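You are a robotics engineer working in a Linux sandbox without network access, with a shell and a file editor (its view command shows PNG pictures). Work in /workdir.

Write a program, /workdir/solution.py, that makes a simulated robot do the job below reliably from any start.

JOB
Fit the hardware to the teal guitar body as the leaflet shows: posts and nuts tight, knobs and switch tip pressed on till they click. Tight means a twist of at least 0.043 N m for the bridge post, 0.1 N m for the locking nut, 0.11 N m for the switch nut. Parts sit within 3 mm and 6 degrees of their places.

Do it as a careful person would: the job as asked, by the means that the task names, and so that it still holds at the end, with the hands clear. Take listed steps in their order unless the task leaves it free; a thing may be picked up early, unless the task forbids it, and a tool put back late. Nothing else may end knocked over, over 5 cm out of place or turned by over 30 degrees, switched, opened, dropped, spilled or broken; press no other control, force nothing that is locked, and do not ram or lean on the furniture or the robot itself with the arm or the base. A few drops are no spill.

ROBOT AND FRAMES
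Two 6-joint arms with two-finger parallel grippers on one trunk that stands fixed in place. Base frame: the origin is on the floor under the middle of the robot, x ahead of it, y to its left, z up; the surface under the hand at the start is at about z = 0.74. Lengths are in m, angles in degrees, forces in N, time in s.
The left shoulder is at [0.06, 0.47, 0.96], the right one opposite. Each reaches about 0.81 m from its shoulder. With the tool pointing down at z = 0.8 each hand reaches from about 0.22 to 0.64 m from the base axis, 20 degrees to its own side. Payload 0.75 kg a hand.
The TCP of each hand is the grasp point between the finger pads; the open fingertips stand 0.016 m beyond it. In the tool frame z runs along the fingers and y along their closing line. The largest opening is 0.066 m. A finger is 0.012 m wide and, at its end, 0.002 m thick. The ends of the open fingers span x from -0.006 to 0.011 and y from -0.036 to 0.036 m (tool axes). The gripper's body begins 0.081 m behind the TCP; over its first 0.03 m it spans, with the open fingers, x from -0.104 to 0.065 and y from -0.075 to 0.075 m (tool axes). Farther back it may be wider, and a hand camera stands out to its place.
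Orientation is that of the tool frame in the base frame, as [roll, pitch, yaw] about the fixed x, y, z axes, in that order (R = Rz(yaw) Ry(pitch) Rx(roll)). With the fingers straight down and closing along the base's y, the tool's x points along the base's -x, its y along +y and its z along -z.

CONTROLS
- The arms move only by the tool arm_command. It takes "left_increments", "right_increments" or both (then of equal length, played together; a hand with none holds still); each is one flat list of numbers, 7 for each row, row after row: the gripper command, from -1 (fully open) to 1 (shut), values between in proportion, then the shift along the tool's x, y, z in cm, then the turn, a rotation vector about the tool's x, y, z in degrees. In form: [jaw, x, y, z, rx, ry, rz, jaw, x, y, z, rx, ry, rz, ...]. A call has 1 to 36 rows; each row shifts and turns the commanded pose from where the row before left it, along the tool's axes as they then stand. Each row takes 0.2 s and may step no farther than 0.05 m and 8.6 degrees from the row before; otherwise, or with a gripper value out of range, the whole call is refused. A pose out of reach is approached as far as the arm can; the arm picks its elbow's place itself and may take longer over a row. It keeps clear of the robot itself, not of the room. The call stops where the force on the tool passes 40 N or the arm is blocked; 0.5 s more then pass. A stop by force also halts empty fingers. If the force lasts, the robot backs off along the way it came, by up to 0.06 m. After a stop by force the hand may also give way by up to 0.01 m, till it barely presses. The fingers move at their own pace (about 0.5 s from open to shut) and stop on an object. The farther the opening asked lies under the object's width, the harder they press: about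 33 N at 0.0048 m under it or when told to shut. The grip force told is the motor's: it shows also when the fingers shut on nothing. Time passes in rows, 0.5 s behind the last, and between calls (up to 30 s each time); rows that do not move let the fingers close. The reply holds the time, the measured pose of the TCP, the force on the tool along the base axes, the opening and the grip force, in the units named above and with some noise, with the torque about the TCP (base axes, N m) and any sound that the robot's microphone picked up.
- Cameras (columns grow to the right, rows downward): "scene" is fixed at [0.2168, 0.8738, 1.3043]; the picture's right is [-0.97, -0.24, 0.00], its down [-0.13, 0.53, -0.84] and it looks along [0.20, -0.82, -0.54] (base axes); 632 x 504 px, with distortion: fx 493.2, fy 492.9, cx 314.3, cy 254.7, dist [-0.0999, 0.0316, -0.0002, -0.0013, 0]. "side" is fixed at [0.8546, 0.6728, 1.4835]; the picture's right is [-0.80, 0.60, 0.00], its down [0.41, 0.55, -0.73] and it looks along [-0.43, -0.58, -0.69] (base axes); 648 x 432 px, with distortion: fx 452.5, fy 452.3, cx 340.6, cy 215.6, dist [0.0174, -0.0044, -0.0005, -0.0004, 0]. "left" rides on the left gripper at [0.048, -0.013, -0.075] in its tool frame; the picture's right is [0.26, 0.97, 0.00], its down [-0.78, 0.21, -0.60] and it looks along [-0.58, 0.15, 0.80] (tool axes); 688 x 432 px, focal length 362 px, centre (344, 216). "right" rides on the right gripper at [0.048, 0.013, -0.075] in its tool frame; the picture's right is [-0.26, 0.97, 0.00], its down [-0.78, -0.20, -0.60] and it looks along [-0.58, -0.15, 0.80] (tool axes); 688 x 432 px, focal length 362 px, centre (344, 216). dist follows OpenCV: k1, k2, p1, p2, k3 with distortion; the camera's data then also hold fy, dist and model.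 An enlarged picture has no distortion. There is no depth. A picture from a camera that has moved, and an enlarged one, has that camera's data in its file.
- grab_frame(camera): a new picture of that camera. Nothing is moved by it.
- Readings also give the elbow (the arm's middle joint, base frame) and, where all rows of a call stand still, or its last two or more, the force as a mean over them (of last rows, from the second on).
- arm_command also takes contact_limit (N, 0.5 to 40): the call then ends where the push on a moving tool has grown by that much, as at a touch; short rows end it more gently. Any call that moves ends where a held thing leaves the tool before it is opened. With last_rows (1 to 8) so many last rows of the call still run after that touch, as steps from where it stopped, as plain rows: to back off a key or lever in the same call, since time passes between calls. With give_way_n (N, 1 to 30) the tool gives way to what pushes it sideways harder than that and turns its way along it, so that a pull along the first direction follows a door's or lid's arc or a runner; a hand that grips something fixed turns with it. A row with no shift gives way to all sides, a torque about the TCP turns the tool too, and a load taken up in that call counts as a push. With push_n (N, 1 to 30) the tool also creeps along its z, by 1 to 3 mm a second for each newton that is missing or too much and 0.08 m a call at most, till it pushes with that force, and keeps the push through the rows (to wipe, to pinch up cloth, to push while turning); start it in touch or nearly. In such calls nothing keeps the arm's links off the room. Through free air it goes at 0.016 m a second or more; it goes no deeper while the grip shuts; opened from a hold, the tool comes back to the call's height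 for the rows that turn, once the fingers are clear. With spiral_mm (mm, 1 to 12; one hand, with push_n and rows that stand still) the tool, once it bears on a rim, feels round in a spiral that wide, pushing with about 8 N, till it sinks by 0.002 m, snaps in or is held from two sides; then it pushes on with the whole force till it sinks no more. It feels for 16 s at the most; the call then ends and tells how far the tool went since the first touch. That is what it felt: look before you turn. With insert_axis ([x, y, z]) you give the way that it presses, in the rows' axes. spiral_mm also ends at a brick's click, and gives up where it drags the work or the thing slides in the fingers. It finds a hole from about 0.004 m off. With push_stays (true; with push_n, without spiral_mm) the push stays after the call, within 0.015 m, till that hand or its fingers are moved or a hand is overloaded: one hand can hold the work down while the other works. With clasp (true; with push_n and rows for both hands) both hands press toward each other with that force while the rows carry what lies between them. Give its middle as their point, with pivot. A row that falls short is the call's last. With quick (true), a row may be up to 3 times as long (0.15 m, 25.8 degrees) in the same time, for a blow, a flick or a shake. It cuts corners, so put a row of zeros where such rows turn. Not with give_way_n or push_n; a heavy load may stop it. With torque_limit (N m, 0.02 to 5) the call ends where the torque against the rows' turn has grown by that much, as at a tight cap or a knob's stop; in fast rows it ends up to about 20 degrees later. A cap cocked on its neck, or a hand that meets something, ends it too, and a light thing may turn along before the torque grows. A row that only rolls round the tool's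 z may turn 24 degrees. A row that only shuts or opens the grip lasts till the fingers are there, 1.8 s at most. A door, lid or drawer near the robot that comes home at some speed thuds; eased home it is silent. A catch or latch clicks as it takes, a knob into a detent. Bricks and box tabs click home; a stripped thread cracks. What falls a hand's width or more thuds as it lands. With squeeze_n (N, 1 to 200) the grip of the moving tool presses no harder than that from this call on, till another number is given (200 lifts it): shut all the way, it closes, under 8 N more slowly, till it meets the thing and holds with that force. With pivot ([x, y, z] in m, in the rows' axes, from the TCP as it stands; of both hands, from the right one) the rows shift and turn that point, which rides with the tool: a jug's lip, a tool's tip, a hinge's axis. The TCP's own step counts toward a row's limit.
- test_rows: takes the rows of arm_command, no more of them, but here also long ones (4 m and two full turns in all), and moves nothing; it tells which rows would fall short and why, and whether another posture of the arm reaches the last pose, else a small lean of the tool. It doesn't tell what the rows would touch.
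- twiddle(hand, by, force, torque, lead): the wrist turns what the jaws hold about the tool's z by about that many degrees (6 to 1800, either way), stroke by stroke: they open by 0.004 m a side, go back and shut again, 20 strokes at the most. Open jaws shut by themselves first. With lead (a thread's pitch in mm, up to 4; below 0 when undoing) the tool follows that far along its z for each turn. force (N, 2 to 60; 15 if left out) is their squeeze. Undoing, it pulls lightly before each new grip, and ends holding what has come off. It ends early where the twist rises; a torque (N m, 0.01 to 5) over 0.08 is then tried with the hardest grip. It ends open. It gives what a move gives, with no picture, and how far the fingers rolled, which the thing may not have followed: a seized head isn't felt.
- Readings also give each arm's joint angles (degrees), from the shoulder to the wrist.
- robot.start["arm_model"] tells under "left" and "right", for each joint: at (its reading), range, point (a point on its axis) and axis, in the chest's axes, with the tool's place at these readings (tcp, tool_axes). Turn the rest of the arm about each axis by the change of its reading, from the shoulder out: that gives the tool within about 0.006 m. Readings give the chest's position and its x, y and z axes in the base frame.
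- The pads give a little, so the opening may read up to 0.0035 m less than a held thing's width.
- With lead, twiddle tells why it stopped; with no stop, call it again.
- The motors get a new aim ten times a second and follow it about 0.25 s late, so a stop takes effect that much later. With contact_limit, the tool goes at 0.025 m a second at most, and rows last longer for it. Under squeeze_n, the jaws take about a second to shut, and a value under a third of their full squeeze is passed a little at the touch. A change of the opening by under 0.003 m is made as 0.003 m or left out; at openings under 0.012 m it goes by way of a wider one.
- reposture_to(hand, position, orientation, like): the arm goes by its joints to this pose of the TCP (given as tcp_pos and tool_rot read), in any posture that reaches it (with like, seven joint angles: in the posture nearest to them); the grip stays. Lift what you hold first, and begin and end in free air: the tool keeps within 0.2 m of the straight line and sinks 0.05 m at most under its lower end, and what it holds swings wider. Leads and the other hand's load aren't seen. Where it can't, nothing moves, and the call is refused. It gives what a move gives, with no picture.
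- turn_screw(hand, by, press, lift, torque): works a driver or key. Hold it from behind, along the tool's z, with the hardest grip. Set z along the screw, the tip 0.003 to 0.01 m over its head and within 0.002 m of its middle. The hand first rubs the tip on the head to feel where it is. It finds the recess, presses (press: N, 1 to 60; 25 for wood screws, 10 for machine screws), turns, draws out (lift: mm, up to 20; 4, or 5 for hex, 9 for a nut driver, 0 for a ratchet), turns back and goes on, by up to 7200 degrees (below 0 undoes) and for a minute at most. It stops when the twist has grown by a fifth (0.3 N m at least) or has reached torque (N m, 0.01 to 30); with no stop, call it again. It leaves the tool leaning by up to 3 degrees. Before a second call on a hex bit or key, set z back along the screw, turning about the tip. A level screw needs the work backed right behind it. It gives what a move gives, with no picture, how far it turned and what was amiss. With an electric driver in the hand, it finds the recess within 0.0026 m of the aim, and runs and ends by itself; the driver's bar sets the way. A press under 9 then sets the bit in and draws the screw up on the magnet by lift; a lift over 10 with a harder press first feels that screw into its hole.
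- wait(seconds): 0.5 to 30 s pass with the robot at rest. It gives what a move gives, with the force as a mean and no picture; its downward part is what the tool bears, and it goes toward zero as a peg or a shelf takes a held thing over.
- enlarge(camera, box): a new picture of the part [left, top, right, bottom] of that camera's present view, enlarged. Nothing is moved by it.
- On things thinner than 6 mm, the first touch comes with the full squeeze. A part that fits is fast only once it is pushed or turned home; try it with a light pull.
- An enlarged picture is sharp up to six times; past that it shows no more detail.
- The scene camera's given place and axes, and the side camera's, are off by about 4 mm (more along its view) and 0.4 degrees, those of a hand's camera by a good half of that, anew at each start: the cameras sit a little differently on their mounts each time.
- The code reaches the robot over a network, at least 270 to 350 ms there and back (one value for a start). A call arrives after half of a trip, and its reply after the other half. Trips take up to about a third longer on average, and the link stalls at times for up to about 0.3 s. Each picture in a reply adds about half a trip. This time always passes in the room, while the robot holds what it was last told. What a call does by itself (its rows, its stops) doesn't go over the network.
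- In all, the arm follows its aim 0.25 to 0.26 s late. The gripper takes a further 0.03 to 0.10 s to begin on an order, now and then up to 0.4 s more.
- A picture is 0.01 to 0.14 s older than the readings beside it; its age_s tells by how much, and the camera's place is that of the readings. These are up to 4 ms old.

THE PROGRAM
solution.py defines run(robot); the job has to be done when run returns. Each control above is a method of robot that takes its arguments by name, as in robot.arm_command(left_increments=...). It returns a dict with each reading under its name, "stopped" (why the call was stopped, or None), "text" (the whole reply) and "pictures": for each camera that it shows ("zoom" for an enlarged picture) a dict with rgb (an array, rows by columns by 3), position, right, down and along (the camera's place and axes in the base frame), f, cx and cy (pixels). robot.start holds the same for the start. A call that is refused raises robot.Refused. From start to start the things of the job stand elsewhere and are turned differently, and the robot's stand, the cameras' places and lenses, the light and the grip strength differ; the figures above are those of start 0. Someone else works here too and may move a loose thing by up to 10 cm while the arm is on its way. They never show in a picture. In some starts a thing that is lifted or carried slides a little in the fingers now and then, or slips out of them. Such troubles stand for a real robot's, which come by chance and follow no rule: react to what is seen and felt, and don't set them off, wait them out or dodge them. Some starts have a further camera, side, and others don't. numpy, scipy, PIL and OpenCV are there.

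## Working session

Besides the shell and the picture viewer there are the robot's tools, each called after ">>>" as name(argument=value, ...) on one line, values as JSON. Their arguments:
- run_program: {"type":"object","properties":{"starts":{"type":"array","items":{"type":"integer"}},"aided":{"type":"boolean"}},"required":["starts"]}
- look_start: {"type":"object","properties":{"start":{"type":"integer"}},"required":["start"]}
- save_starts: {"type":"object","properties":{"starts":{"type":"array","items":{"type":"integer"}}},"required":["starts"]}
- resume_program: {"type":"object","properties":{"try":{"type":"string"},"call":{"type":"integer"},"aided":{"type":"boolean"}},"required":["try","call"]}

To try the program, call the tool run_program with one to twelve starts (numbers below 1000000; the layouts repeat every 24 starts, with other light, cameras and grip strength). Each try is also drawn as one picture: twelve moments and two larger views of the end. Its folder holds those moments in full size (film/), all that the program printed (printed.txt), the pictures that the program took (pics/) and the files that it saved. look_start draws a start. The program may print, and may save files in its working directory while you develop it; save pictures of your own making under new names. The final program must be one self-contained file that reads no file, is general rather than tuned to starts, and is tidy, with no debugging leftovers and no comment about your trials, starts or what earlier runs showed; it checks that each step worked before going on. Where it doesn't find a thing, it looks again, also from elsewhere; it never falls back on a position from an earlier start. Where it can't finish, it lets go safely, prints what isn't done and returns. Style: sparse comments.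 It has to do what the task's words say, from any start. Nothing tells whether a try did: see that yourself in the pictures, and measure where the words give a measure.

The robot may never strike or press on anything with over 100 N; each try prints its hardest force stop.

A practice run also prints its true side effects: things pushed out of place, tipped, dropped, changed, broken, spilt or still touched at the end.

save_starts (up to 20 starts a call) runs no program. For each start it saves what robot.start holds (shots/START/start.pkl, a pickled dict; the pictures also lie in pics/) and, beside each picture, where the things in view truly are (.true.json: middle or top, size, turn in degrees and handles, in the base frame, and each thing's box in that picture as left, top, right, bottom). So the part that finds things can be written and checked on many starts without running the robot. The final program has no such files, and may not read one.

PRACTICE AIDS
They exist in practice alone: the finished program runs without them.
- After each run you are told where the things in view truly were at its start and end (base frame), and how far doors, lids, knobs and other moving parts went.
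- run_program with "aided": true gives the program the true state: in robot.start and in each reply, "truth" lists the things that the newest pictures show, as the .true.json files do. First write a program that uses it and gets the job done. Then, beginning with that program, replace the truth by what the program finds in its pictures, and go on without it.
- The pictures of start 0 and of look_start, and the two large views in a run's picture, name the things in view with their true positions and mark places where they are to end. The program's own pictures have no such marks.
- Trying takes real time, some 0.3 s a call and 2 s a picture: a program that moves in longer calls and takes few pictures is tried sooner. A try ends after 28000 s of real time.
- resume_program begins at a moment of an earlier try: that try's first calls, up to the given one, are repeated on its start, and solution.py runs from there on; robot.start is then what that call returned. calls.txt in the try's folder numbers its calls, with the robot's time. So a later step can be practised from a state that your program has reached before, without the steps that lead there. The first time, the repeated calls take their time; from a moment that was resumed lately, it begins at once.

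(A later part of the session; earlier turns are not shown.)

>>> run_program(starts=[28,31,33,34,40,41,42,43,61,63,69,71], aided=true)

```text
start 28: the program ran to its end; ended at 3159 s after 1646 calls; force stops 0; side effects: none; picture: runs/031_start28/film.png
truly, at the start (base frame, m): covered pickup middle [0.298, -0.294, 0.753], turned -83.0 degrees; pickup ring middle [0.328, -0.524, 0.744], turned -75.0 degrees; brass spacer middle [0.253, 0.182, 0.744], turned 52.0 degrees; covered pickup middle [0.417, -0.303, 0.753], turned -85.0 degrees; pickup ring middle [0.322, -0.392, 0.744], turned 153.0 degrees; brass spacer middle [0.264, 0.365, 0.744], turned -129.0 degrees; bridge middle [0.517, -0.491, 0.746], turned 122.0 degrees; tailpiece middle [0.421, -0.532, 0.747], turned -164.0 degrees; switch washer middle [0.435, 0.264, 0.759], turned -90.0 degrees; finger guard middle [0.55, -0.348, 0.755], turned -99.0 degrees; bridge post middle [0.356, 0.214, 0.748], turned 178.0 degrees; locking nut middle [0.499, 0.22, 0.746], turned 21.0 degrees; bridge post middle [0.566, 0.214, 0.748], turned 179.0 degrees; locking nut middle [0.512, 0.379, 0.756], turned 26.0 degrees; control knob middle [0.689, 0.341, 0.747], turned -45.0 degrees; control knob middle [0.339, 0.299, 0.757], turned 77.0 degrees
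truly, at the end (base frame, m): covered pickup middle [0.44, -0.117, 0.791], turned -90.0 degrees; pickup ring middle [0.441, -0.019, 0.794], turned 89.0 degrees; brass spacer middle [0.483, 0.071, 0.794], turned 153.0 degrees; covered pickup middle [0.441, -0.019, 0.791], turned 90.0 degrees; pickup ring middle [0.44, -0.118, 0.794], turned 90.0 degrees; brass spacer middle [0.401, 0.071, 0.794], turned 126.0 degrees; bridge middle [0.517, -0.491, 0.746], turned 122.0 degrees; tailpiece middle [0.442, 0.07, 0.805], turned -90.0 degrees; switch washer middle [0.516, -0.183, 0.791], turned 147.0 degrees; finger guard middle [0.366, -0.083, 0.799], turned -90.0 degrees; bridge post middle [0.356, 0.214, 0.748], turned 178.0 degrees; locking nut middle [0.482, 0.071, 0.815], turned -112.0 degrees; bridge post middle [0.478, 0.027, 0.796], turned 180.0 degrees; locking nut middle [0.4, 0.071, 0.815], turned 135.0 degrees; control knob middle [0.323, 0.064, 0.799], turned -124.0 degrees; control knob middle [0.368, 0.153, 0.799], turned 71.0 degrees
there is no way to take the bridge post; trying again
there is no way to take the bridge post; trying again
there is no way to take the bridge post; trying again
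there is no way to take the bridge post; trying again
there is no way to take the bridge post; trying again
there is no way to take the bridge post; trying again
there is no way to take the bridge post; trying again
there is no way to take the bridge post; trying again
there is no way to take the bridge post; trying again
there is no way to take the bridge post; trying again
there is no way to take the bridge post; trying again
there is no way to take the bridge post; trying again
the hand did not get there; trying again

start 31: the program ran to its end; ended at 3002 s after 1635 calls; force stops 0; side effects: none; picture: runs/031_start31/film.png
truly, at the start (base frame, m): covered pickup middle [0.359, -0.239, 0.753], turned -64.0 degrees; pickup ring middle [0.527, -0.258, 0.744], turned -78.0 degrees; brass spacer middle [0.362, 0.337, 0.754], turned -36.0 degrees; covered pickup middle [0.347, -0.334, 0.753], turned 87.0 degrees; pickup ring middle [0.552, -0.362, 0.744], turned -178.0 degrees; brass spacer middle [0.654, 0.324, 0.744], turned 127.0 degrees; bridge middle [0.395, -0.412, 0.746], turned 68.0 degrees; tailpiece middle [0.49, -0.413, 0.747], turned -168.0 degrees; switch washer middle [0.485, 0.314, 0.759], turned -90.0 degrees; finger guard middle [0.644, -0.365, 0.755], turned -73.0 degrees; bridge post middle [0.572, 0.382, 0.758], turned 141.0 degrees; locking nut middle [0.571, 0.445, 0.756], turned -114.0 degrees; bridge post middle [0.383, 0.381, 0.758], turned -132.0 degrees; locking nut middle [0.748, 0.252, 0.746], turned -85.0 degrees; control knob middle [0.689, 0.398, 0.747], turned 17.0 degrees; control knob middle [0.311, 0.324, 0.747], turned -94.0 degrees
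truly, at the end (base frame, m): covered pickup middle [0.491, -0.069, 0.791], turned 91.0 degrees; pickup ring middle [0.491, -0.069, 0.794], turned -90.0 degrees; brass spacer middle [0.45, 0.119, 0.794], turned -40.0 degrees; covered pickup middle [0.49, 0.029, 0.791], turned -89.0 degrees; pickup ring middle [0.49, 0.029, 0.794], turned -89.0 degrees; brass spacer middle [0.531, 0.119, 0.794], turned 76.0 degrees; bridge middle [0.491, 0.076, 0.803], turned -90.0 degrees; tailpiece middle [0.491, 0.12, 0.805], turned 90.0 degrees; switch washer middle [0.567, -0.134, 0.791], turned -43.0 degrees; finger guard middle [0.416, -0.035, 0.799], turned -90.0 degrees; bridge post middle [0.527, 0.075, 0.796], turned 120.0 degrees; locking nut middle [0.531, 0.119, 0.815], turned 31.0 degrees; bridge post middle [0.453, 0.075, 0.796], turned -58.0 degrees; locking nut middle [0.449, 0.119, 0.815], turned 30.0 degrees; control knob middle [0.416, 0.201, 0.799], turned -66.0 degrees; control knob middle [0.372, 0.112, 0.799], turned -96.0 degrees
the bridge post is not where it was; trying again

start 33: the program ran to its end; ended at 2990 s after 1670 calls; force stops 0; side effects: none; picture: runs/031_start33/film.png
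truly, at the start (base frame, m): covered pickup middle [0.612, -0.172, 0.753], turned 96.0 degrees; pickup ring middle [0.439, -0.198, 0.744], turned -127.0 degrees; brass spacer middle [0.503, 0.518, 0.744], turned -112.0 degrees; covered pickup middle [0.452, -0.339, 0.753], turned 86.0 degrees; pickup ring middle [0.417, -0.421, 0.744], turned 63.0 degrees; brass spacer middle [0.669, 0.252, 0.744], turned -105.0 degrees; bridge middle [0.497, -0.279, 0.746], turned 97.0 degrees; tailpiece middle [0.735, -0.247, 0.747], turned 127.0 degrees; switch washer middle [0.485, 0.364, 0.759], turned -90.0 degrees; finger guard middle [0.618, -0.302, 0.755], turned -72.0 degrees; bridge post middle [0.491, 0.435, 0.758], turned -71.0 degrees; locking nut middle [0.307, 0.27, 0.746], turned -88.0 degrees; bridge post middle [0.688, 0.408, 0.748], turned -92.0 degrees; locking nut middle [0.575, 0.356, 0.756], turned 119.0 degrees; control knob middle [0.302, 0.46, 0.747], turned -150.0 degrees; control knob middle [0.359, 0.449, 0.757], turned 12.0 degrees
truly, at the end (base frame, m): covered pickup middle [0.489, -0.018, 0.791], turned 90.0 degrees; pickup ring middle [0.489, 0.081, 0.794], turned -90.0 degrees; brass spacer middle [0.448, 0.17, 0.794], turned 109.0 degrees; covered pickup middle [0.489, 0.08, 0.791], turned -90.0 degrees; pickup ring middle [0.49, -0.018, 0.794], turned 90.0 degrees; brass spacer middle [0.531, 0.169, 0.794], turned -129.0 degrees; bridge middle [0.49, 0.125, 0.803], turned -90.0 degrees; tailpiece middle [0.489, 0.17, 0.805], turned -90.0 degrees; switch washer middle [0.565, -0.083, 0.791], turned -123.0 degrees; finger guard middle [0.414, 0.016, 0.799], turned -90.0 degrees; bridge post middle [0.452, 0.126, 0.796], turned -105.0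 degrees; locking nut middle [0.448, 0.17, 0.815], turned 90.0 degrees; bridge post middle [0.526, 0.126, 0.796], turned -136.0 degrees; locking nut middle [0.53, 0.17, 0.815], turned -93.0 degrees; control knob middle [0.379, 0.214, 0.799], turned 170.0 degrees; control knob middle [0.371, 0.163, 0.799], turned -24.0 degrees

start 34: the program ran to its end; ended at 3326 s after 1782 calls; force stops 0; side effects: none; picture: runs/031_start34/film.png
truly, at the start (base frame, m): covered pickup middle [0.406, -0.242, 0.753], turned -21.0 degrees; pickup ring middle [0.512, -0.255, 0.744], turned -98.0 degrees; brass spacer middle [0.314, 0.458, 0.744], turned 121.0 degrees; covered pickup middle [0.423, -0.453, 0.753], turned 164.0 degrees; pickup ring middle [0.488, -0.358, 0.744], turned -105.0 degrees; brass spacer middle [0.574, 0.294, 0.754], turned -116.0 degrees; bridge middle [0.602, -0.441, 0.746], turned -146.0 degrees; tailpiece middle [0.343, -0.41, 0.747], turned 2.0 degrees; switch washer middle [0.485, 0.314, 0.759], turned -90.0 degrees; finger guard middle [0.692, -0.331, 0.755], turned -102.0 degrees; bridge post middle [0.512, 0.4, 0.758], turned -128.0 degrees; locking nut middle [0.486, 0.445, 0.756], turned -30.0 degrees; bridge post middle [0.434, 0.341, 0.758], turned -13.0 degrees; locking nut middle [0.728, 0.302, 0.746], turned 16.0 degrees; control knob middle [0.375, 0.271, 0.747], turned 14.0 degrees; control knob middle [0.58, 0.388, 0.757], turned 27.0 degrees
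truly, at the end (base frame, m): covered pickup middle [0.491, -0.067, 0.791], turned -89.0 degrees; pickup ring middle [0.491, -0.066, 0.794], turned -89.0 degrees; brass spacer middle [0.529, 0.122, 0.794], turned -156.0 degrees; covered pickup middle [0.489, 0.032, 0.791], turned -89.0 degrees; pickup ring middle [0.489, 0.031, 0.794], turned 91.0 degrees; brass spacer middle [0.448, 0.121, 0.794], turned -130.0 degrees; bridge middle [0.489, 0.077, 0.803], turned 91.0 degrees; tailpiece middle [0.489, 0.121, 0.805], turned 90.0 degrees; switch washer middle [0.567, -0.132, 0.791], turned -14.0 degrees; finger guard middle [0.415, -0.034, 0.799], turned -90.0 degrees; bridge post middle [0.452, 0.077, 0.796], turned 29.0 degrees; locking nut middle [0.53, 0.121, 0.815], turned 85.0 degrees; bridge post middle [0.526, 0.077, 0.796], turned 180.0 degrees; locking nut middle [0.448, 0.121, 0.815], turned 69.0 degrees; control knob middle [0.391, 0.065, 0.799], turned 36.0 degrees; control knob middle [0.414, 0.202, 0.799], turned -13.0 degrees
the hand did not get there; trying again
there is no way to take the bridge post; trying again
there is no way to take the bridge post; trying again
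there is no way to take the bridge post; trying again
there is no way to take the locking nut; trying again
the hand did not get there; trying again

start 40: the program ran to its end; ended at 3677 s after 1987 calls; force stops 0; side effects: none; picture: runs/031_start40/film.png
truly, at the start (base frame, m): covered pickup middle [0.525, -0.399, 0.753], turned 22.0 degrees; pickup ring middle [0.493, -0.282, 0.744], turned 117.0 degrees; brass spacer middle [0.344, 0.393, 0.754], turned 101.0 degrees; covered pickup middle [0.403, -0.242, 0.753], turned -170.0 degrees; pickup ring middle [0.334, -0.276, 0.744], turned -174.0 degrees; brass spacer middle [0.382, 0.325, 0.754], turned 14.0 degrees; bridge middle [0.695, -0.33, 0.746], turned -160.0 degrees; tailpiece middle [0.351, -0.44, 0.747], turned -162.0 degrees; switch washer middle [0.485, 0.314, 0.759], turned -90.0 degrees; finger guard middle [0.61, -0.303, 0.755], turned -85.0 degrees; bridge post middle [0.614, 0.439, 0.758], turned -48.0 degrees; locking nut middle [0.325, 0.43, 0.746], turned -177.0 degrees; bridge post middle [0.674, 0.351, 0.748], turned -13.0 degrees; locking nut middle [0.325, 0.303, 0.746], turned -106.0 degrees; control knob middle [0.432, 0.394, 0.757], turned -13.0 degrees; control knob middle [0.588, 0.309, 0.757], turned -30.0 degrees
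truly, at the end (base frame, m): covered pickup middle [0.49, -0.069, 0.791], turned 90.0 degrees; pickup ring middle [0.49, -0.068, 0.794], turned 90.0 degrees; brass spacer middle [0.448, 0.12, 0.794], turned 68.0 degrees; covered pickup middle [0.489, 0.029, 0.791], turned 90.0 degrees; pickup ring middle [0.49, 0.029, 0.794], turned -90.0 degrees; brass spacer middle [0.531, 0.119, 0.794], turned 96.0 degrees; bridge middle [0.49, 0.075, 0.803], turned 90.0 degrees; tailpiece middle [0.351, -0.44, 0.747], turned -162.0 degrees; switch washer middle [0.566, -0.133, 0.791], turned -78.0 degrees; finger guard middle [0.415, -0.034, 0.799], turned -90.0 degrees; bridge post middle [0.527, 0.075, 0.796], turned 138.0 degrees; locking nut middle [0.325, 0.43, 0.746], turned -177.0 degrees; bridge post middle [0.453, 0.075, 0.796], turned -1.0 degrees; locking nut middle [0.325, 0.303, 0.746], turned -106.0 degrees; control knob middle [0.372, 0.112, 0.799], turned -47.0 degrees; control knob middle [0.38, 0.163, 0.799], turned -50.0 degrees
the tailpiece is nowhere to be seen; trying again
the tailpiece is nowhere to be seen; trying again
the tailpiece is nowhere to be seen; trying again
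the tailpiece is nowhere to be seen; trying again
the tailpiece is nowhere to be seen; trying again
the tailpiece is nowhere to be seen; trying again
the tailpiece is nowhere to be seen; trying again
the arm was stopped; trying again
the bridge has shifted in the fingers; trying again
the hand did not get there; trying again

start 41: the program ran to its end; ended at 2654 s after 1355 calls; force stops 0; side effects: none; picture: runs/031_start41/film.png
truly, at the start (base frame, m): covered pickup middle [0.386, -0.428, 0.753], turned -52.0 degrees; pickup ring middle [0.539, -0.191, 0.744], turned -114.0 degrees; brass spacer middle [0.513, 0.323, 0.744], turned -150.0 degrees; covered pickup middle [0.513, -0.382, 0.753], turned 94.0 degrees; pickup ring middle [0.485, -0.271, 0.744], turned -90.0 degrees; brass spacer middle [0.529, 0.462, 0.754], turned -40.0 degrees; bridge middle [0.337, -0.274, 0.746], turned -25.0 degrees; tailpiece middle [0.713, -0.323, 0.747], turned -15.0 degrees; switch washer middle [0.485, 0.364, 0.759], turned -90.0 degrees; finger guard middle [0.625, -0.318, 0.755], turned -101.0 degrees; bridge post middle [0.661, 0.319, 0.748], turned -175.0 degrees; locking nut middle [0.495, 0.447, 0.756], turned -88.0 degrees; bridge post middle [0.305, 0.209, 0.748], turned 53.0 degrees; locking nut middle [0.441, 0.366, 0.756], turned -175.0 degrees; control knob middle [0.588, 0.352, 0.757], turned 160.0 degrees; control knob middle [0.498, 0.5, 0.757], turned 17.0 degrees
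truly, at the end (base frame, m): covered pickup middle [0.49, -0.016, 0.791], turned 91.0 degrees; pickup ring middle [0.491, -0.016, 0.794], turned -89.0 degrees; brass spacer middle [0.53, 0.172, 0.794], turned -93.0 degrees; covered pickup middle [0.489, 0.081, 0.791], turned 90.0 degrees; pickup ring middle [0.489, 0.082, 0.794], turned -90.0 degrees; brass spacer middle [0.448, 0.171, 0.794], turned -84.0 degrees; bridge middle [0.489, 0.128, 0.803], turned 90.0 degrees; tailpiece middle [0.489, 0.171, 0.805], turned 90.0 degrees; switch washer middle [0.485, 0.364, 0.759], turned -90.0 degrees; finger guard middle [0.415, 0.017, 0.799], turned -90.0 degrees; bridge post middle [0.526, 0.127, 0.796], turned 120.0 degrees; locking nut middle [0.448, 0.171, 0.815], turned 65.0 degrees; bridge post middle [0.452, 0.127, 0.796], turned 152.0 degrees; locking nut middle [0.53, 0.171, 0.815], turned -32.0 degrees; control knob middle [0.414, 0.253, 0.799], turned 133.0 degrees; control knob middle [0.379, 0.214, 0.799], turned -8.0 degrees
the tailpiece is not where it was; trying again
there is no way to take the switch washer; trying again
there is no way to take the switch washer; trying again
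there is no way to take the switch washer; trying again
there is no way to take the switch washer; trying again
there is no way to take the switch washer; trying again
there is no way to take the switch washer; trying again
there is no way to take the switch washer; trying again
there is no way to take the switch washer; trying again
there is no way to take the switch washer; trying again
there is no way to take the switch washer; trying again
there is no way to take the switch washer; trying again
there is no way to take the switch washer; trying again

start 42: the program ran to its end; ended at 3117 s after 1748 calls; force stops 0; side effects: none; picture: runs/031_start42/film.png
truly, at the start (base frame, m): covered pickup middle [0.429, -0.407, 0.753], turned -52.0 degrees; pickup ring middle [0.62, -0.554, 0.744], turned 64.0 degrees; brass spacer middle [0.348, 0.25, 0.754], turned 2.0 degrees; covered pickup middle [0.433, -0.512, 0.753], turned -34.0 degrees; pickup ring middle [0.545, -0.371, 0.744], turned -163.0 degrees; brass spacer middle [0.507, 0.354, 0.754], turned -22.0 degrees; bridge middle [0.336, -0.485, 0.746], turned -96.0 degrees; tailpiece middle [0.33, -0.564, 0.747], turned -176.0 degrees; switch washer middle [0.485, 0.214, 0.759], turned -90.0 degrees; finger guard middle [0.71, -0.403, 0.755], turned -84.0 degrees; bridge post middle [0.527, 0.276, 0.758], turned 3.0 degrees; locking nut middle [0.577, 0.249, 0.756], turned 66.0 degrees; bridge post middle [0.464, 0.391, 0.747], turned -140.0 degrees; locking nut middle [0.66, 0.187, 0.746], turned -62.0 degrees; control knob middle [0.341, 0.215, 0.757], turned -157.0 degrees; control knob middle [0.428, 0.288, 0.757], turned -57.0 degrees
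truly, at the end (base frame, m): covered pickup middle [0.489, -0.168, 0.791], turned -90.0 degrees; pickup ring middle [0.49, -0.167, 0.794], turned 90.0 degrees; brass spacer middle [0.53, 0.02, 0.794], turned 60.0 degrees; covered pickup middle [0.489, -0.07, 0.791], turned -90.0 degrees; pickup ring middle [0.49, -0.069, 0.794], turned -90.0 degrees; brass spacer middle [0.448, 0.02, 0.794], turned 15.0 degrees; bridge middle [0.489, -0.024, 0.803], turned 90.0 degrees; tailpiece middle [0.489, 0.019, 0.805], turned -91.0 degrees; switch washer middle [0.564, -0.233, 0.791], turned -7.0 degrees; finger guard middle [0.413, -0.134, 0.799], turned -90.0 degrees; bridge post middle [0.452, -0.024, 0.796], turned -10.0 degrees; locking nut middle [0.531, 0.019, 0.815], turned -163.0 degrees; bridge post middle [0.526, -0.025, 0.796], turned 105.0 degrees; locking nut middle [0.449, 0.02, 0.815], turned 33.0 degrees; control knob middle [0.416, 0.102, 0.799], turned -152.0 degrees; control knob middle [0.38, 0.064, 0.799], turned -95.0 degrees
the hand did not get there; trying again
the hand was stopped; trying again

start 43: the program ran to its end; ended at 3216 s after 1637 calls; force stops 0; side effects: none; picture: runs/031_start43/film.png
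truly, at the start (base frame, m): covered pickup middle [0.371, -0.243, 0.753], turned 82.0 degrees; pickup ring middle [0.494, -0.292, 0.744], turned 28.0 degrees; brass spacer middle [0.445, 0.421, 0.754], turned 52.0 degrees; covered pickup middle [0.34, -0.318, 0.753], turned -82.0 degrees; pickup ring middle [0.726, -0.307, 0.744], turned -162.0 degrees; brass spacer middle [0.314, 0.094, 0.744], turned 55.0 degrees; bridge middle [0.359, -0.456, 0.746], turned 173.0 degrees; tailpiece middle [0.467, -0.463, 0.747], turned 98.0 degrees; switch washer middle [0.485, 0.314, 0.759], turned -90.0 degrees; finger guard middle [0.626, -0.27, 0.755], turned -93.0 degrees; bridge post middle [0.311, 0.278, 0.748], turned -72.0 degrees; locking nut middle [0.571, 0.488, 0.748], turned -17.0 degrees; bridge post middle [0.527, 0.262, 0.748], turned 84.0 degrees; locking nut middle [0.497, 0.43, 0.756], turned -45.0 degrees; control knob middle [0.3, 0.35, 0.747], turned -106.0 degrees; control knob middle [0.299, 0.437, 0.747], turned 100.0 degrees
truly, at the end (base frame, m): covered pickup middle [0.489, 0.031, 0.791], turned -89.0 degrees; pickup ring middle [0.488, 0.031, 0.794], turned -89.0 degrees; brass spacer middle [0.529, 0.121, 0.794], turned -33.0 degrees; covered pickup middle [0.49, -0.067, 0.791], turned 91.0 degrees; pickup ring middle [0.489, -0.067, 0.794], turned -89.0 degrees; brass spacer middle [0.448, 0.121, 0.794], turned -6.0 degrees; bridge middle [0.489, 0.077, 0.803], turned 91.0 degrees; tailpiece middle [0.49, 0.121, 0.805], turned -89.0 degrees; switch washer middle [0.485, 0.314, 0.759], turned -90.0 degrees; finger guard middle [0.415, -0.033, 0.799], turned -90.0 degrees; bridge post middle [0.452, 0.077, 0.796], turned 170.0 degrees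; locking nut middle [0.53, 0.121, 0.815], turned 173.0 degrees; bridge post middle [0.526, 0.077, 0.796], turned 165.0 degrees; locking nut middle [0.448, 0.121, 0.815], turned 122.0 degrees; control knob middle [0.379, 0.165, 0.799], turned -132.0 degrees; control knob middle [0.415, 0.203, 0.799], turned 76.0 degrees
the spacer is not where it was; trying again
the hand did not get there; trying again
there is no way to take the switch washer; trying again
there is no way to take the switch washer; trying again
there is no way to take the switch washer; trying again
there is no way to take the switch washer; trying again
there is no way to take the switch washer; trying again
there is no way to take the switch washer; trying again
there is no way to take the switch washer; trying again
there is no way to take the switch washer; trying again
there is no way to take the switch washer; trying again
there is no way to take the switch washer; trying again
there is no way to take the switch washer; trying again
there is no way to take the switch washer; trying again

start 61: the program ran to its end; ended at 3040 s after 1655 calls; force stops 0; side effects: none; picture: runs/031_start61/film.png
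truly, at the start (base frame, m): covered pickup middle [0.479, -0.231, 0.753], turned 83.0 degrees; pickup ring middle [0.623, -0.415, 0.744], turned 31.0 degrees; brass spacer middle [0.67, 0.403, 0.744], turned 130.0 degrees; covered pickup middle [0.382, -0.363, 0.753], turned -111.0 degrees; pickup ring middle [0.494, -0.375, 0.744], turned 12.0 degrees; brass spacer middle [0.711, 0.295, 0.744], turned -15.0 degrees; bridge middle [0.366, -0.279, 0.746], turned 120.0 degrees; tailpiece middle [0.381, -0.476, 0.747], turned 130.0 degrees; switch washer middle [0.485, 0.314, 0.759], turned -90.0 degrees; finger guard middle [0.618, -0.275, 0.755], turned -90.0 degrees; bridge post middle [0.584, 0.43, 0.758], turned -33.0 degrees; locking nut middle [0.398, 0.265, 0.746], turned 91.0 degrees; bridge post middle [0.514, 0.409, 0.758], turned -110.0 degrees; locking nut middle [0.717, 0.446, 0.746], turned 101.0 degrees; control knob middle [0.592, 0.383, 0.757], turned 33.0 degrees; control knob middle [0.58, 0.269, 0.747], turned -164.0 degrees
truly, at the end (base frame, m): covered pickup middle [0.49, -0.069, 0.791], turned 90.0 degrees; pickup ring middle [0.489, 0.029, 0.794], turned 90.0 degrees; brass spacer middle [0.448, 0.12, 0.794], turned 94.0 degrees; covered pickup middle [0.489, 0.029, 0.791], turned 90.0 degrees; pickup ring middle [0.49, -0.069, 0.794], turned -90.0 degrees; brass spacer middle [0.53, 0.12, 0.794], turned 3.0 degrees; bridge middle [0.489, 0.076, 0.803], turned -90.0 degrees; tailpiece middle [0.489, 0.121, 0.805], turned 90.0 degrees; switch washer middle [0.567, -0.132, 0.791], turned 33.0 degrees; finger guard middle [0.415, -0.034, 0.799], turned -90.0 degrees; bridge post middle [0.526, 0.076, 0.796], turned -178.0 degrees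; locking nut middle [0.53, 0.12, 0.815], turned 172.0 degrees; bridge post middle [0.452, 0.076, 0.796], turned 38.0 degrees; locking nut middle [0.448, 0.12, 0.815], turned -150.0 degrees; control knob middle [0.415, 0.202, 0.799], turned 9.0 degrees; control knob middle [0.379, 0.163, 0.799], turned -137.0 degrees
the bridge post is not where it was; trying again
the hand was stopped; trying again

start 63: the program ran to its end; ended at 3802 s after 1959 calls; force stops 0; side effects: none; picture: runs/031_start63/film.png
truly, at the start (base frame, m): covered pickup middle [0.392, -0.339, 0.753], turned 78.0 degrees; pickup ring middle [0.506, -0.341, 0.744], turned -91.0 degrees; brass spacer middle [0.524, 0.329, 0.754], turned -3.0 degrees; covered pickup middle [0.402, -0.431, 0.753], turned -4.0 degrees; pickup ring middle [0.499, -0.415, 0.744], turned -88.0 degrees; brass spacer middle [0.312, 0.05, 0.744], turned -78.0 degrees; bridge middle [0.402, -0.57, 0.746], turned 155.0 degrees; tailpiece middle [0.72, -0.375, 0.747], turned 68.0 degrees; switch washer middle [0.485, 0.214, 0.759], turned -90.0 degrees; finger guard middle [0.598, -0.424, 0.755], turned -96.0 degrees; bridge post middle [0.325, 0.287, 0.748], turned 21.0 degrees; locking nut middle [0.593, 0.285, 0.756], turned 74.0 degrees; bridge post middle [0.295, 0.11, 0.748], turned -90.0 degrees; locking nut middle [0.694, 0.141, 0.746], turned -138.0 degrees; control knob middle [0.37, 0.35, 0.757], turned 0.0 degrees; control knob middle [0.428, 0.242, 0.757], turned 114.0 degrees
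truly, at the end (base frame, m): covered pickup middle [0.489, -0.168, 0.791], turned 90.0 degrees; pickup ring middle [0.49, -0.068, 0.794], turned -90.0 degrees; brass spacer middle [0.53, 0.022, 0.794], turned -82.0 degrees; covered pickup middle [0.49, -0.069, 0.791], turned -90.0 degrees; pickup ring middle [0.489, -0.168, 0.794], turned -90.0 degrees; brass spacer middle [0.448, 0.021, 0.794], turned -141.0 degrees; bridge middle [0.49, -0.023, 0.803], turned -90.0 degrees; tailpiece middle [0.488, 0.021, 0.805], turned 90.0 degrees; switch washer middle [0.566, -0.232, 0.791], turned -165.0 degrees; finger guard middle [0.414, -0.133, 0.799], turned -90.0 degrees; bridge post middle [0.452, -0.024, 0.796], turned -59.0 degrees; locking nut middle [0.53, 0.021, 0.815], turned -172.0 degrees; bridge post middle [0.526, -0.023, 0.796], turned -30.0 degrees; locking nut middle [0.694, 0.141, 0.746], turned -138.0 degrees; control knob middle [0.391, -0.035, 0.799], turned 49.0 degrees; control knob middle [0.371, 0.013, 0.799], turned 93.0 degrees
the spacer is not where it was; trying again
there is no way to take the locking nut; trying again
there is no way to take the locking nut; trying again
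there is no way to take the locking nut; trying again
there is no way to take the locking nut; trying again
the locking nut is not where it was; trying again
there is no way to take the locking nut; trying again

start 69: the program ran to its end; ended at 3017 s after 1724 calls; force stops 0; side effects: none; picture: runs/031_start69/film.png
truly, at the start (base frame, m): covered pickup middle [0.565, -0.57, 0.753], turned -164.0 degrees; pickup ring middle [0.423, -0.345, 0.744], turned -100.0 degrees; brass spacer middle [0.523, 0.166, 0.744], turned 7.0 degrees; covered pickup middle [0.318, -0.507, 0.753], turned -78.0 degrees; pickup ring middle [0.361, -0.433, 0.744], turned -100.0 degrees; brass spacer middle [0.396, 0.257, 0.754], turned 35.0 degrees; bridge middle [0.294, -0.336, 0.746], turned 104.0 degrees; tailpiece middle [0.697, -0.386, 0.747], turned -98.0 degrees; switch washer middle [0.435, 0.214, 0.759], turned -90.0 degrees; finger guard middle [0.537, -0.368, 0.755], turned -83.0 degrees; bridge post middle [0.284, 0.364, 0.748], turned -8.0 degrees; locking nut middle [0.7, 0.257, 0.746], turned -146.0 degrees; bridge post middle [0.461, 0.346, 0.758], turned -113.0 degrees; locking nut middle [0.268, 0.237, 0.746], turned 44.0 degrees; control knob middle [0.581, 0.36, 0.753], turned -28.0 degrees; control knob middle [0.267, 0.278, 0.747], turned 10.0 degrees
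truly, at the end (base frame, m): covered pickup middle [0.439, -0.07, 0.791], turned -90.0 degrees; pickup ring middle [0.439, -0.168, 0.794], turned -90.0 degrees; brass spacer middle [0.48, 0.021, 0.794], turned 28.0 degrees; covered pickup middle [0.439, -0.168, 0.791], turned -90.0 degrees; pickup ring middle [0.439, -0.07, 0.794], turned -90.0 degrees; brass spacer middle [0.399, 0.021, 0.794], turned 10.0 degrees; bridge middle [0.44, -0.023, 0.803], turned -90.0 degrees; tailpiece middle [0.697, -0.386, 0.747], turned -98.0 degrees; switch washer middle [0.516, -0.232, 0.791], turned -114.0 degrees; finger guard middle [0.365, -0.134, 0.799], turned -90.0 degrees; locking nut middle [0.7, 0.257, 0.746], turned -146.0 degrees; bridge post middle [0.403, -0.023, 0.796], turned -121.0 degrees; locking nut middle [0.268, 0.237, 0.746], turned 44.0 degrees; control knob middle [0.322, 0.014, 0.799], turned -152.0 degrees; control knob middle [0.33, 0.065, 0.799], turned -44.0 degrees; control knob middle [0.366, 0.103, 0.799], turned -85.0 degrees
the bridge post is not where it was; trying again
the tailpiece is nowhere to be seen; trying again
the tailpiece is nowhere to be seen; trying again
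the tailpiece is nowhere to be seen; trying again
the tailpiece is nowhere to be seen; trying again
the tailpiece is nowhere to be seen; trying again
the tailpiece is nowhere to be seen; trying again
the tailpiece is nowhere to be seen; trying again

start 71: the program ran to its end; ended at 4121 s after 2211 calls; force stops 0; side effects: none; picture: runs/031_start71/film.png
truly, at the start (base frame, m): covered pickup middle [0.369, -0.235, 0.753], turned -91.0 degrees; pickup ring middle [0.471, -0.206, 0.744], turned -103.0 degrees; brass spacer middle [0.561, 0.483, 0.754], turned -177.0 degrees; covered pickup middle [0.38, -0.387, 0.753], turned 7.0 degrees; pickup ring middle [0.463, -0.3, 0.744], turned 92.0 degrees; brass spacer middle [0.597, 0.446, 0.754], turned -147.0 degrees; bridge middle [0.347, -0.305, 0.746], turned 61.0 degrees; tailpiece middle [0.531, -0.378, 0.747], turned 92.0 degrees; switch washer middle [0.485, 0.364, 0.759], turned -90.0 degrees; finger guard middle [0.643, -0.296, 0.755], turned -90.0 degrees; bridge post middle [0.314, 0.348, 0.748], turned 176.0 degrees; locking nut middle [0.729, 0.222, 0.746], turned -5.0 degrees; bridge post middle [0.322, 0.446, 0.747], turned -174.0 degrees; locking nut middle [0.307, 0.394, 0.746], turned 160.0 degrees; control knob middle [0.363, 0.513, 0.753], turned -127.0 degrees; control knob middle [0.402, 0.324, 0.752], turned -44.0 degrees
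truly, at the end (base frame, m): covered pickup middle [0.49, 0.081, 0.791], turned 91.0 degrees; pickup ring middle [0.49, -0.017, 0.794], turned 91.0 degrees; brass spacer middle [0.447, 0.17, 0.794], turned 170.0 degrees; covered pickup middle [0.49, -0.017, 0.791], turned 91.0 degrees; pickup ring middle [0.49, 0.08, 0.794], turned -89.0 degrees; brass spacer middle [0.53, 0.171, 0.794], turned 175.0 degrees; bridge middle [0.49, 0.126, 0.803], turned -90.0 degrees; tailpiece middle [0.488, 0.171, 0.805], turned -90.0 degrees; switch washer middle [0.566, -0.082, 0.791], turned 15.0 degrees; finger guard middle [0.415, 0.016, 0.799], turned -90.0 degrees; bridge post middle [0.526, 0.127, 0.796], turned -75.0 degrees; locking nut middle [0.729, 0.222, 0.746], turned -5.0 degrees; bridge post middle [0.452, 0.126, 0.796], turned -165.0 degrees; locking nut middle [0.53, 0.171, 0.815], turned -29.0 degrees; control knob middle [0.391, 0.115, 0.799], turned 100.0 degrees; control knob middle [0.415, 0.252, 0.799], turned -171.0 degrees
the tailpiece is not where it was; trying again
the locking nut is nowhere to be seen; trying again
the locking nut is nowhere to be seen; trying again
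the locking nut is nowhere to be seen; trying again
the finger guard has shifted in the fingers; trying again
the arm was stopped on its way; trying again
```

```bash
cd /workdir && for s in 28 31 33 34 40 41 42 43 61 63 69 71; do echo "== $s: $(grep RESULT runs/031_start$s/out.txt | sed -E 's/.*RESULT //' | awk '{printf "%s:%s%s ", substr($1,1,5), ($2=="ok"?"":"FAIL"), $3}')"; done
```

```text
== 28: POSTS:305 POSTS:FAIL616 SPACE:52 SPACE:46 TAILP:58 NUTS:276 NUTS:330 PICKU:51 PICKU:44 RINGS:76 RINGS:49 GUARD:42 WASHE:89 SWITC:325 KNOBS:58 KNOBS:45 KNOBS:50 KNOBS:154 TIPS:145 
== 31: POSTS:418 POSTS:361 SPACE:53 SPACE:45 TAILP:96 NUTS:218 NUTS:258 BRIDG:90 PICKU:52 PICKU:56 RINGS:57 RINGS:47 GUARD:50 WASHE:123 SWITC:406 KNOBS:57 KNOBS:50 KNOBS:53 KNOBS:88 TIPS:102 
== 33: POSTS:268 POSTS:220 SPACE:51 SPACE:46 TAILP:96 NUTS:217 NUTS:218 BRIDG:105 PICKU:110 PICKU:44 RINGS:147 RINGS:52 GUARD:51 WASHE:272 SWITC:447 KNOBS:46 KNOBS:41 KNOBS:45 KNOBS:53 TIPS:129 
== 34: POSTS:372 POSTS:545 SPACE:46 SPACE:46 TAILP:94 NUTS:229 NUTS:378 BRIDG:92 PICKU:48 PICKU:47 RINGS:54 RINGS:91 GUARD:104 WASHE:97 SWITC:409 KNOBS:49 KNOBS:51 KNOBS:48 KNOBS:44 TIPS:129 
== 40: POSTS:338 POSTS:285 SPACE:45 SPACE:45 TAILP:FAIL1020 BRIDG:252 PICKU:59 PICKU:53 RINGS:68 RINGS:58 GUARD:48 WASHE:93 SWITC:507 KNOBS:53 KNOBS:54 KNOBS:54 KNOBS:48 TIPS:134 
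== 41: POSTS:287 POSTS:261 SPACE:46 SPACE:46 TAILP:247 NUTS:229 NUTS:232 BRIDG:97 PICKU:81 PICKU:62 RINGS:105 RINGS:47 GUARD:51 WASHE:FAIL241 KNOBS:50 KNOBS:51 KNOBS:45 KNOBS:42 
== 42: POSTS:474 POSTS:274 SPACE:52 SPACE:42 TAILP:55 NUTS:379 NUTS:335 BRIDG:48 PICKU:46 PICKU:44 RINGS:93 RINGS:102 GUARD:124 WASHE:89 SWITC:341 KNOBS:47 KNOBS:45 KNOBS:44 KNOBS:52 TIPS:96 
== 43: POSTS:339 POSTS:276 SPACE:59 SPACE:529 TAILP:96 NUTS:299 NUTS:316 BRIDG:95 PICKU:60 PICKU:56 RINGS:54 RINGS:150 GUARD:50 WASHE:FAIL268 KNOBS:46 KNOBS:49 KNOBS:52 KNOBS:56 
== 61: POSTS:301 POSTS:352 SPACE:65 SPACE:53 TAILP:95 NUTS:223 NUTS:222 BRIDG:82 PICKU:51 PICKU:46 RINGS:60 RINGS:50 GUARD:51 WASHE:205 SWITC:418 KNOBS:56 KNOBS:41 KNOBS:45 KNOBS:58 TIPS:232 
== 63: POSTS:421 POSTS:314 SPACE:53 SPACE:146 TAILP:65 NUTS:323 NUTS:FAIL1004 BRIDG:47 PICKU:43 PICKU:39 RINGS:56 RINGS:43 GUARD:45 WASHE:92 SWITC:301 KNOBS:47 KNOBS:47 KNOBS:45 KNOBS:48 TIPS:128 
== 69: POSTS:354 POSTS:283 SPACE:46 SPACE:46 TAILP:FAIL1002 BRIDG:43 PICKU:58 PICKU:45 RINGS:47 RINGS:45 GUARD:38 WASHE:91 SWITC:306 KNOBS:45 KNOBS:45 KNOBS:48 KNOBS:44 TIPS:91 
== 71: POSTS:275 POSTS:229 SPACE:50 SPACE:47 TAILP:202 NUTS:227 NUTS:FAIL1003 BRIDG:96 PICKU:86 PICKU:49 RINGS:94 RINGS:56 GUARD:68 WASHE:413 SWITC:463 KNOBS:52 KNOBS:42 KNOBS:52 KNOBS:53 TIPS:105 
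```

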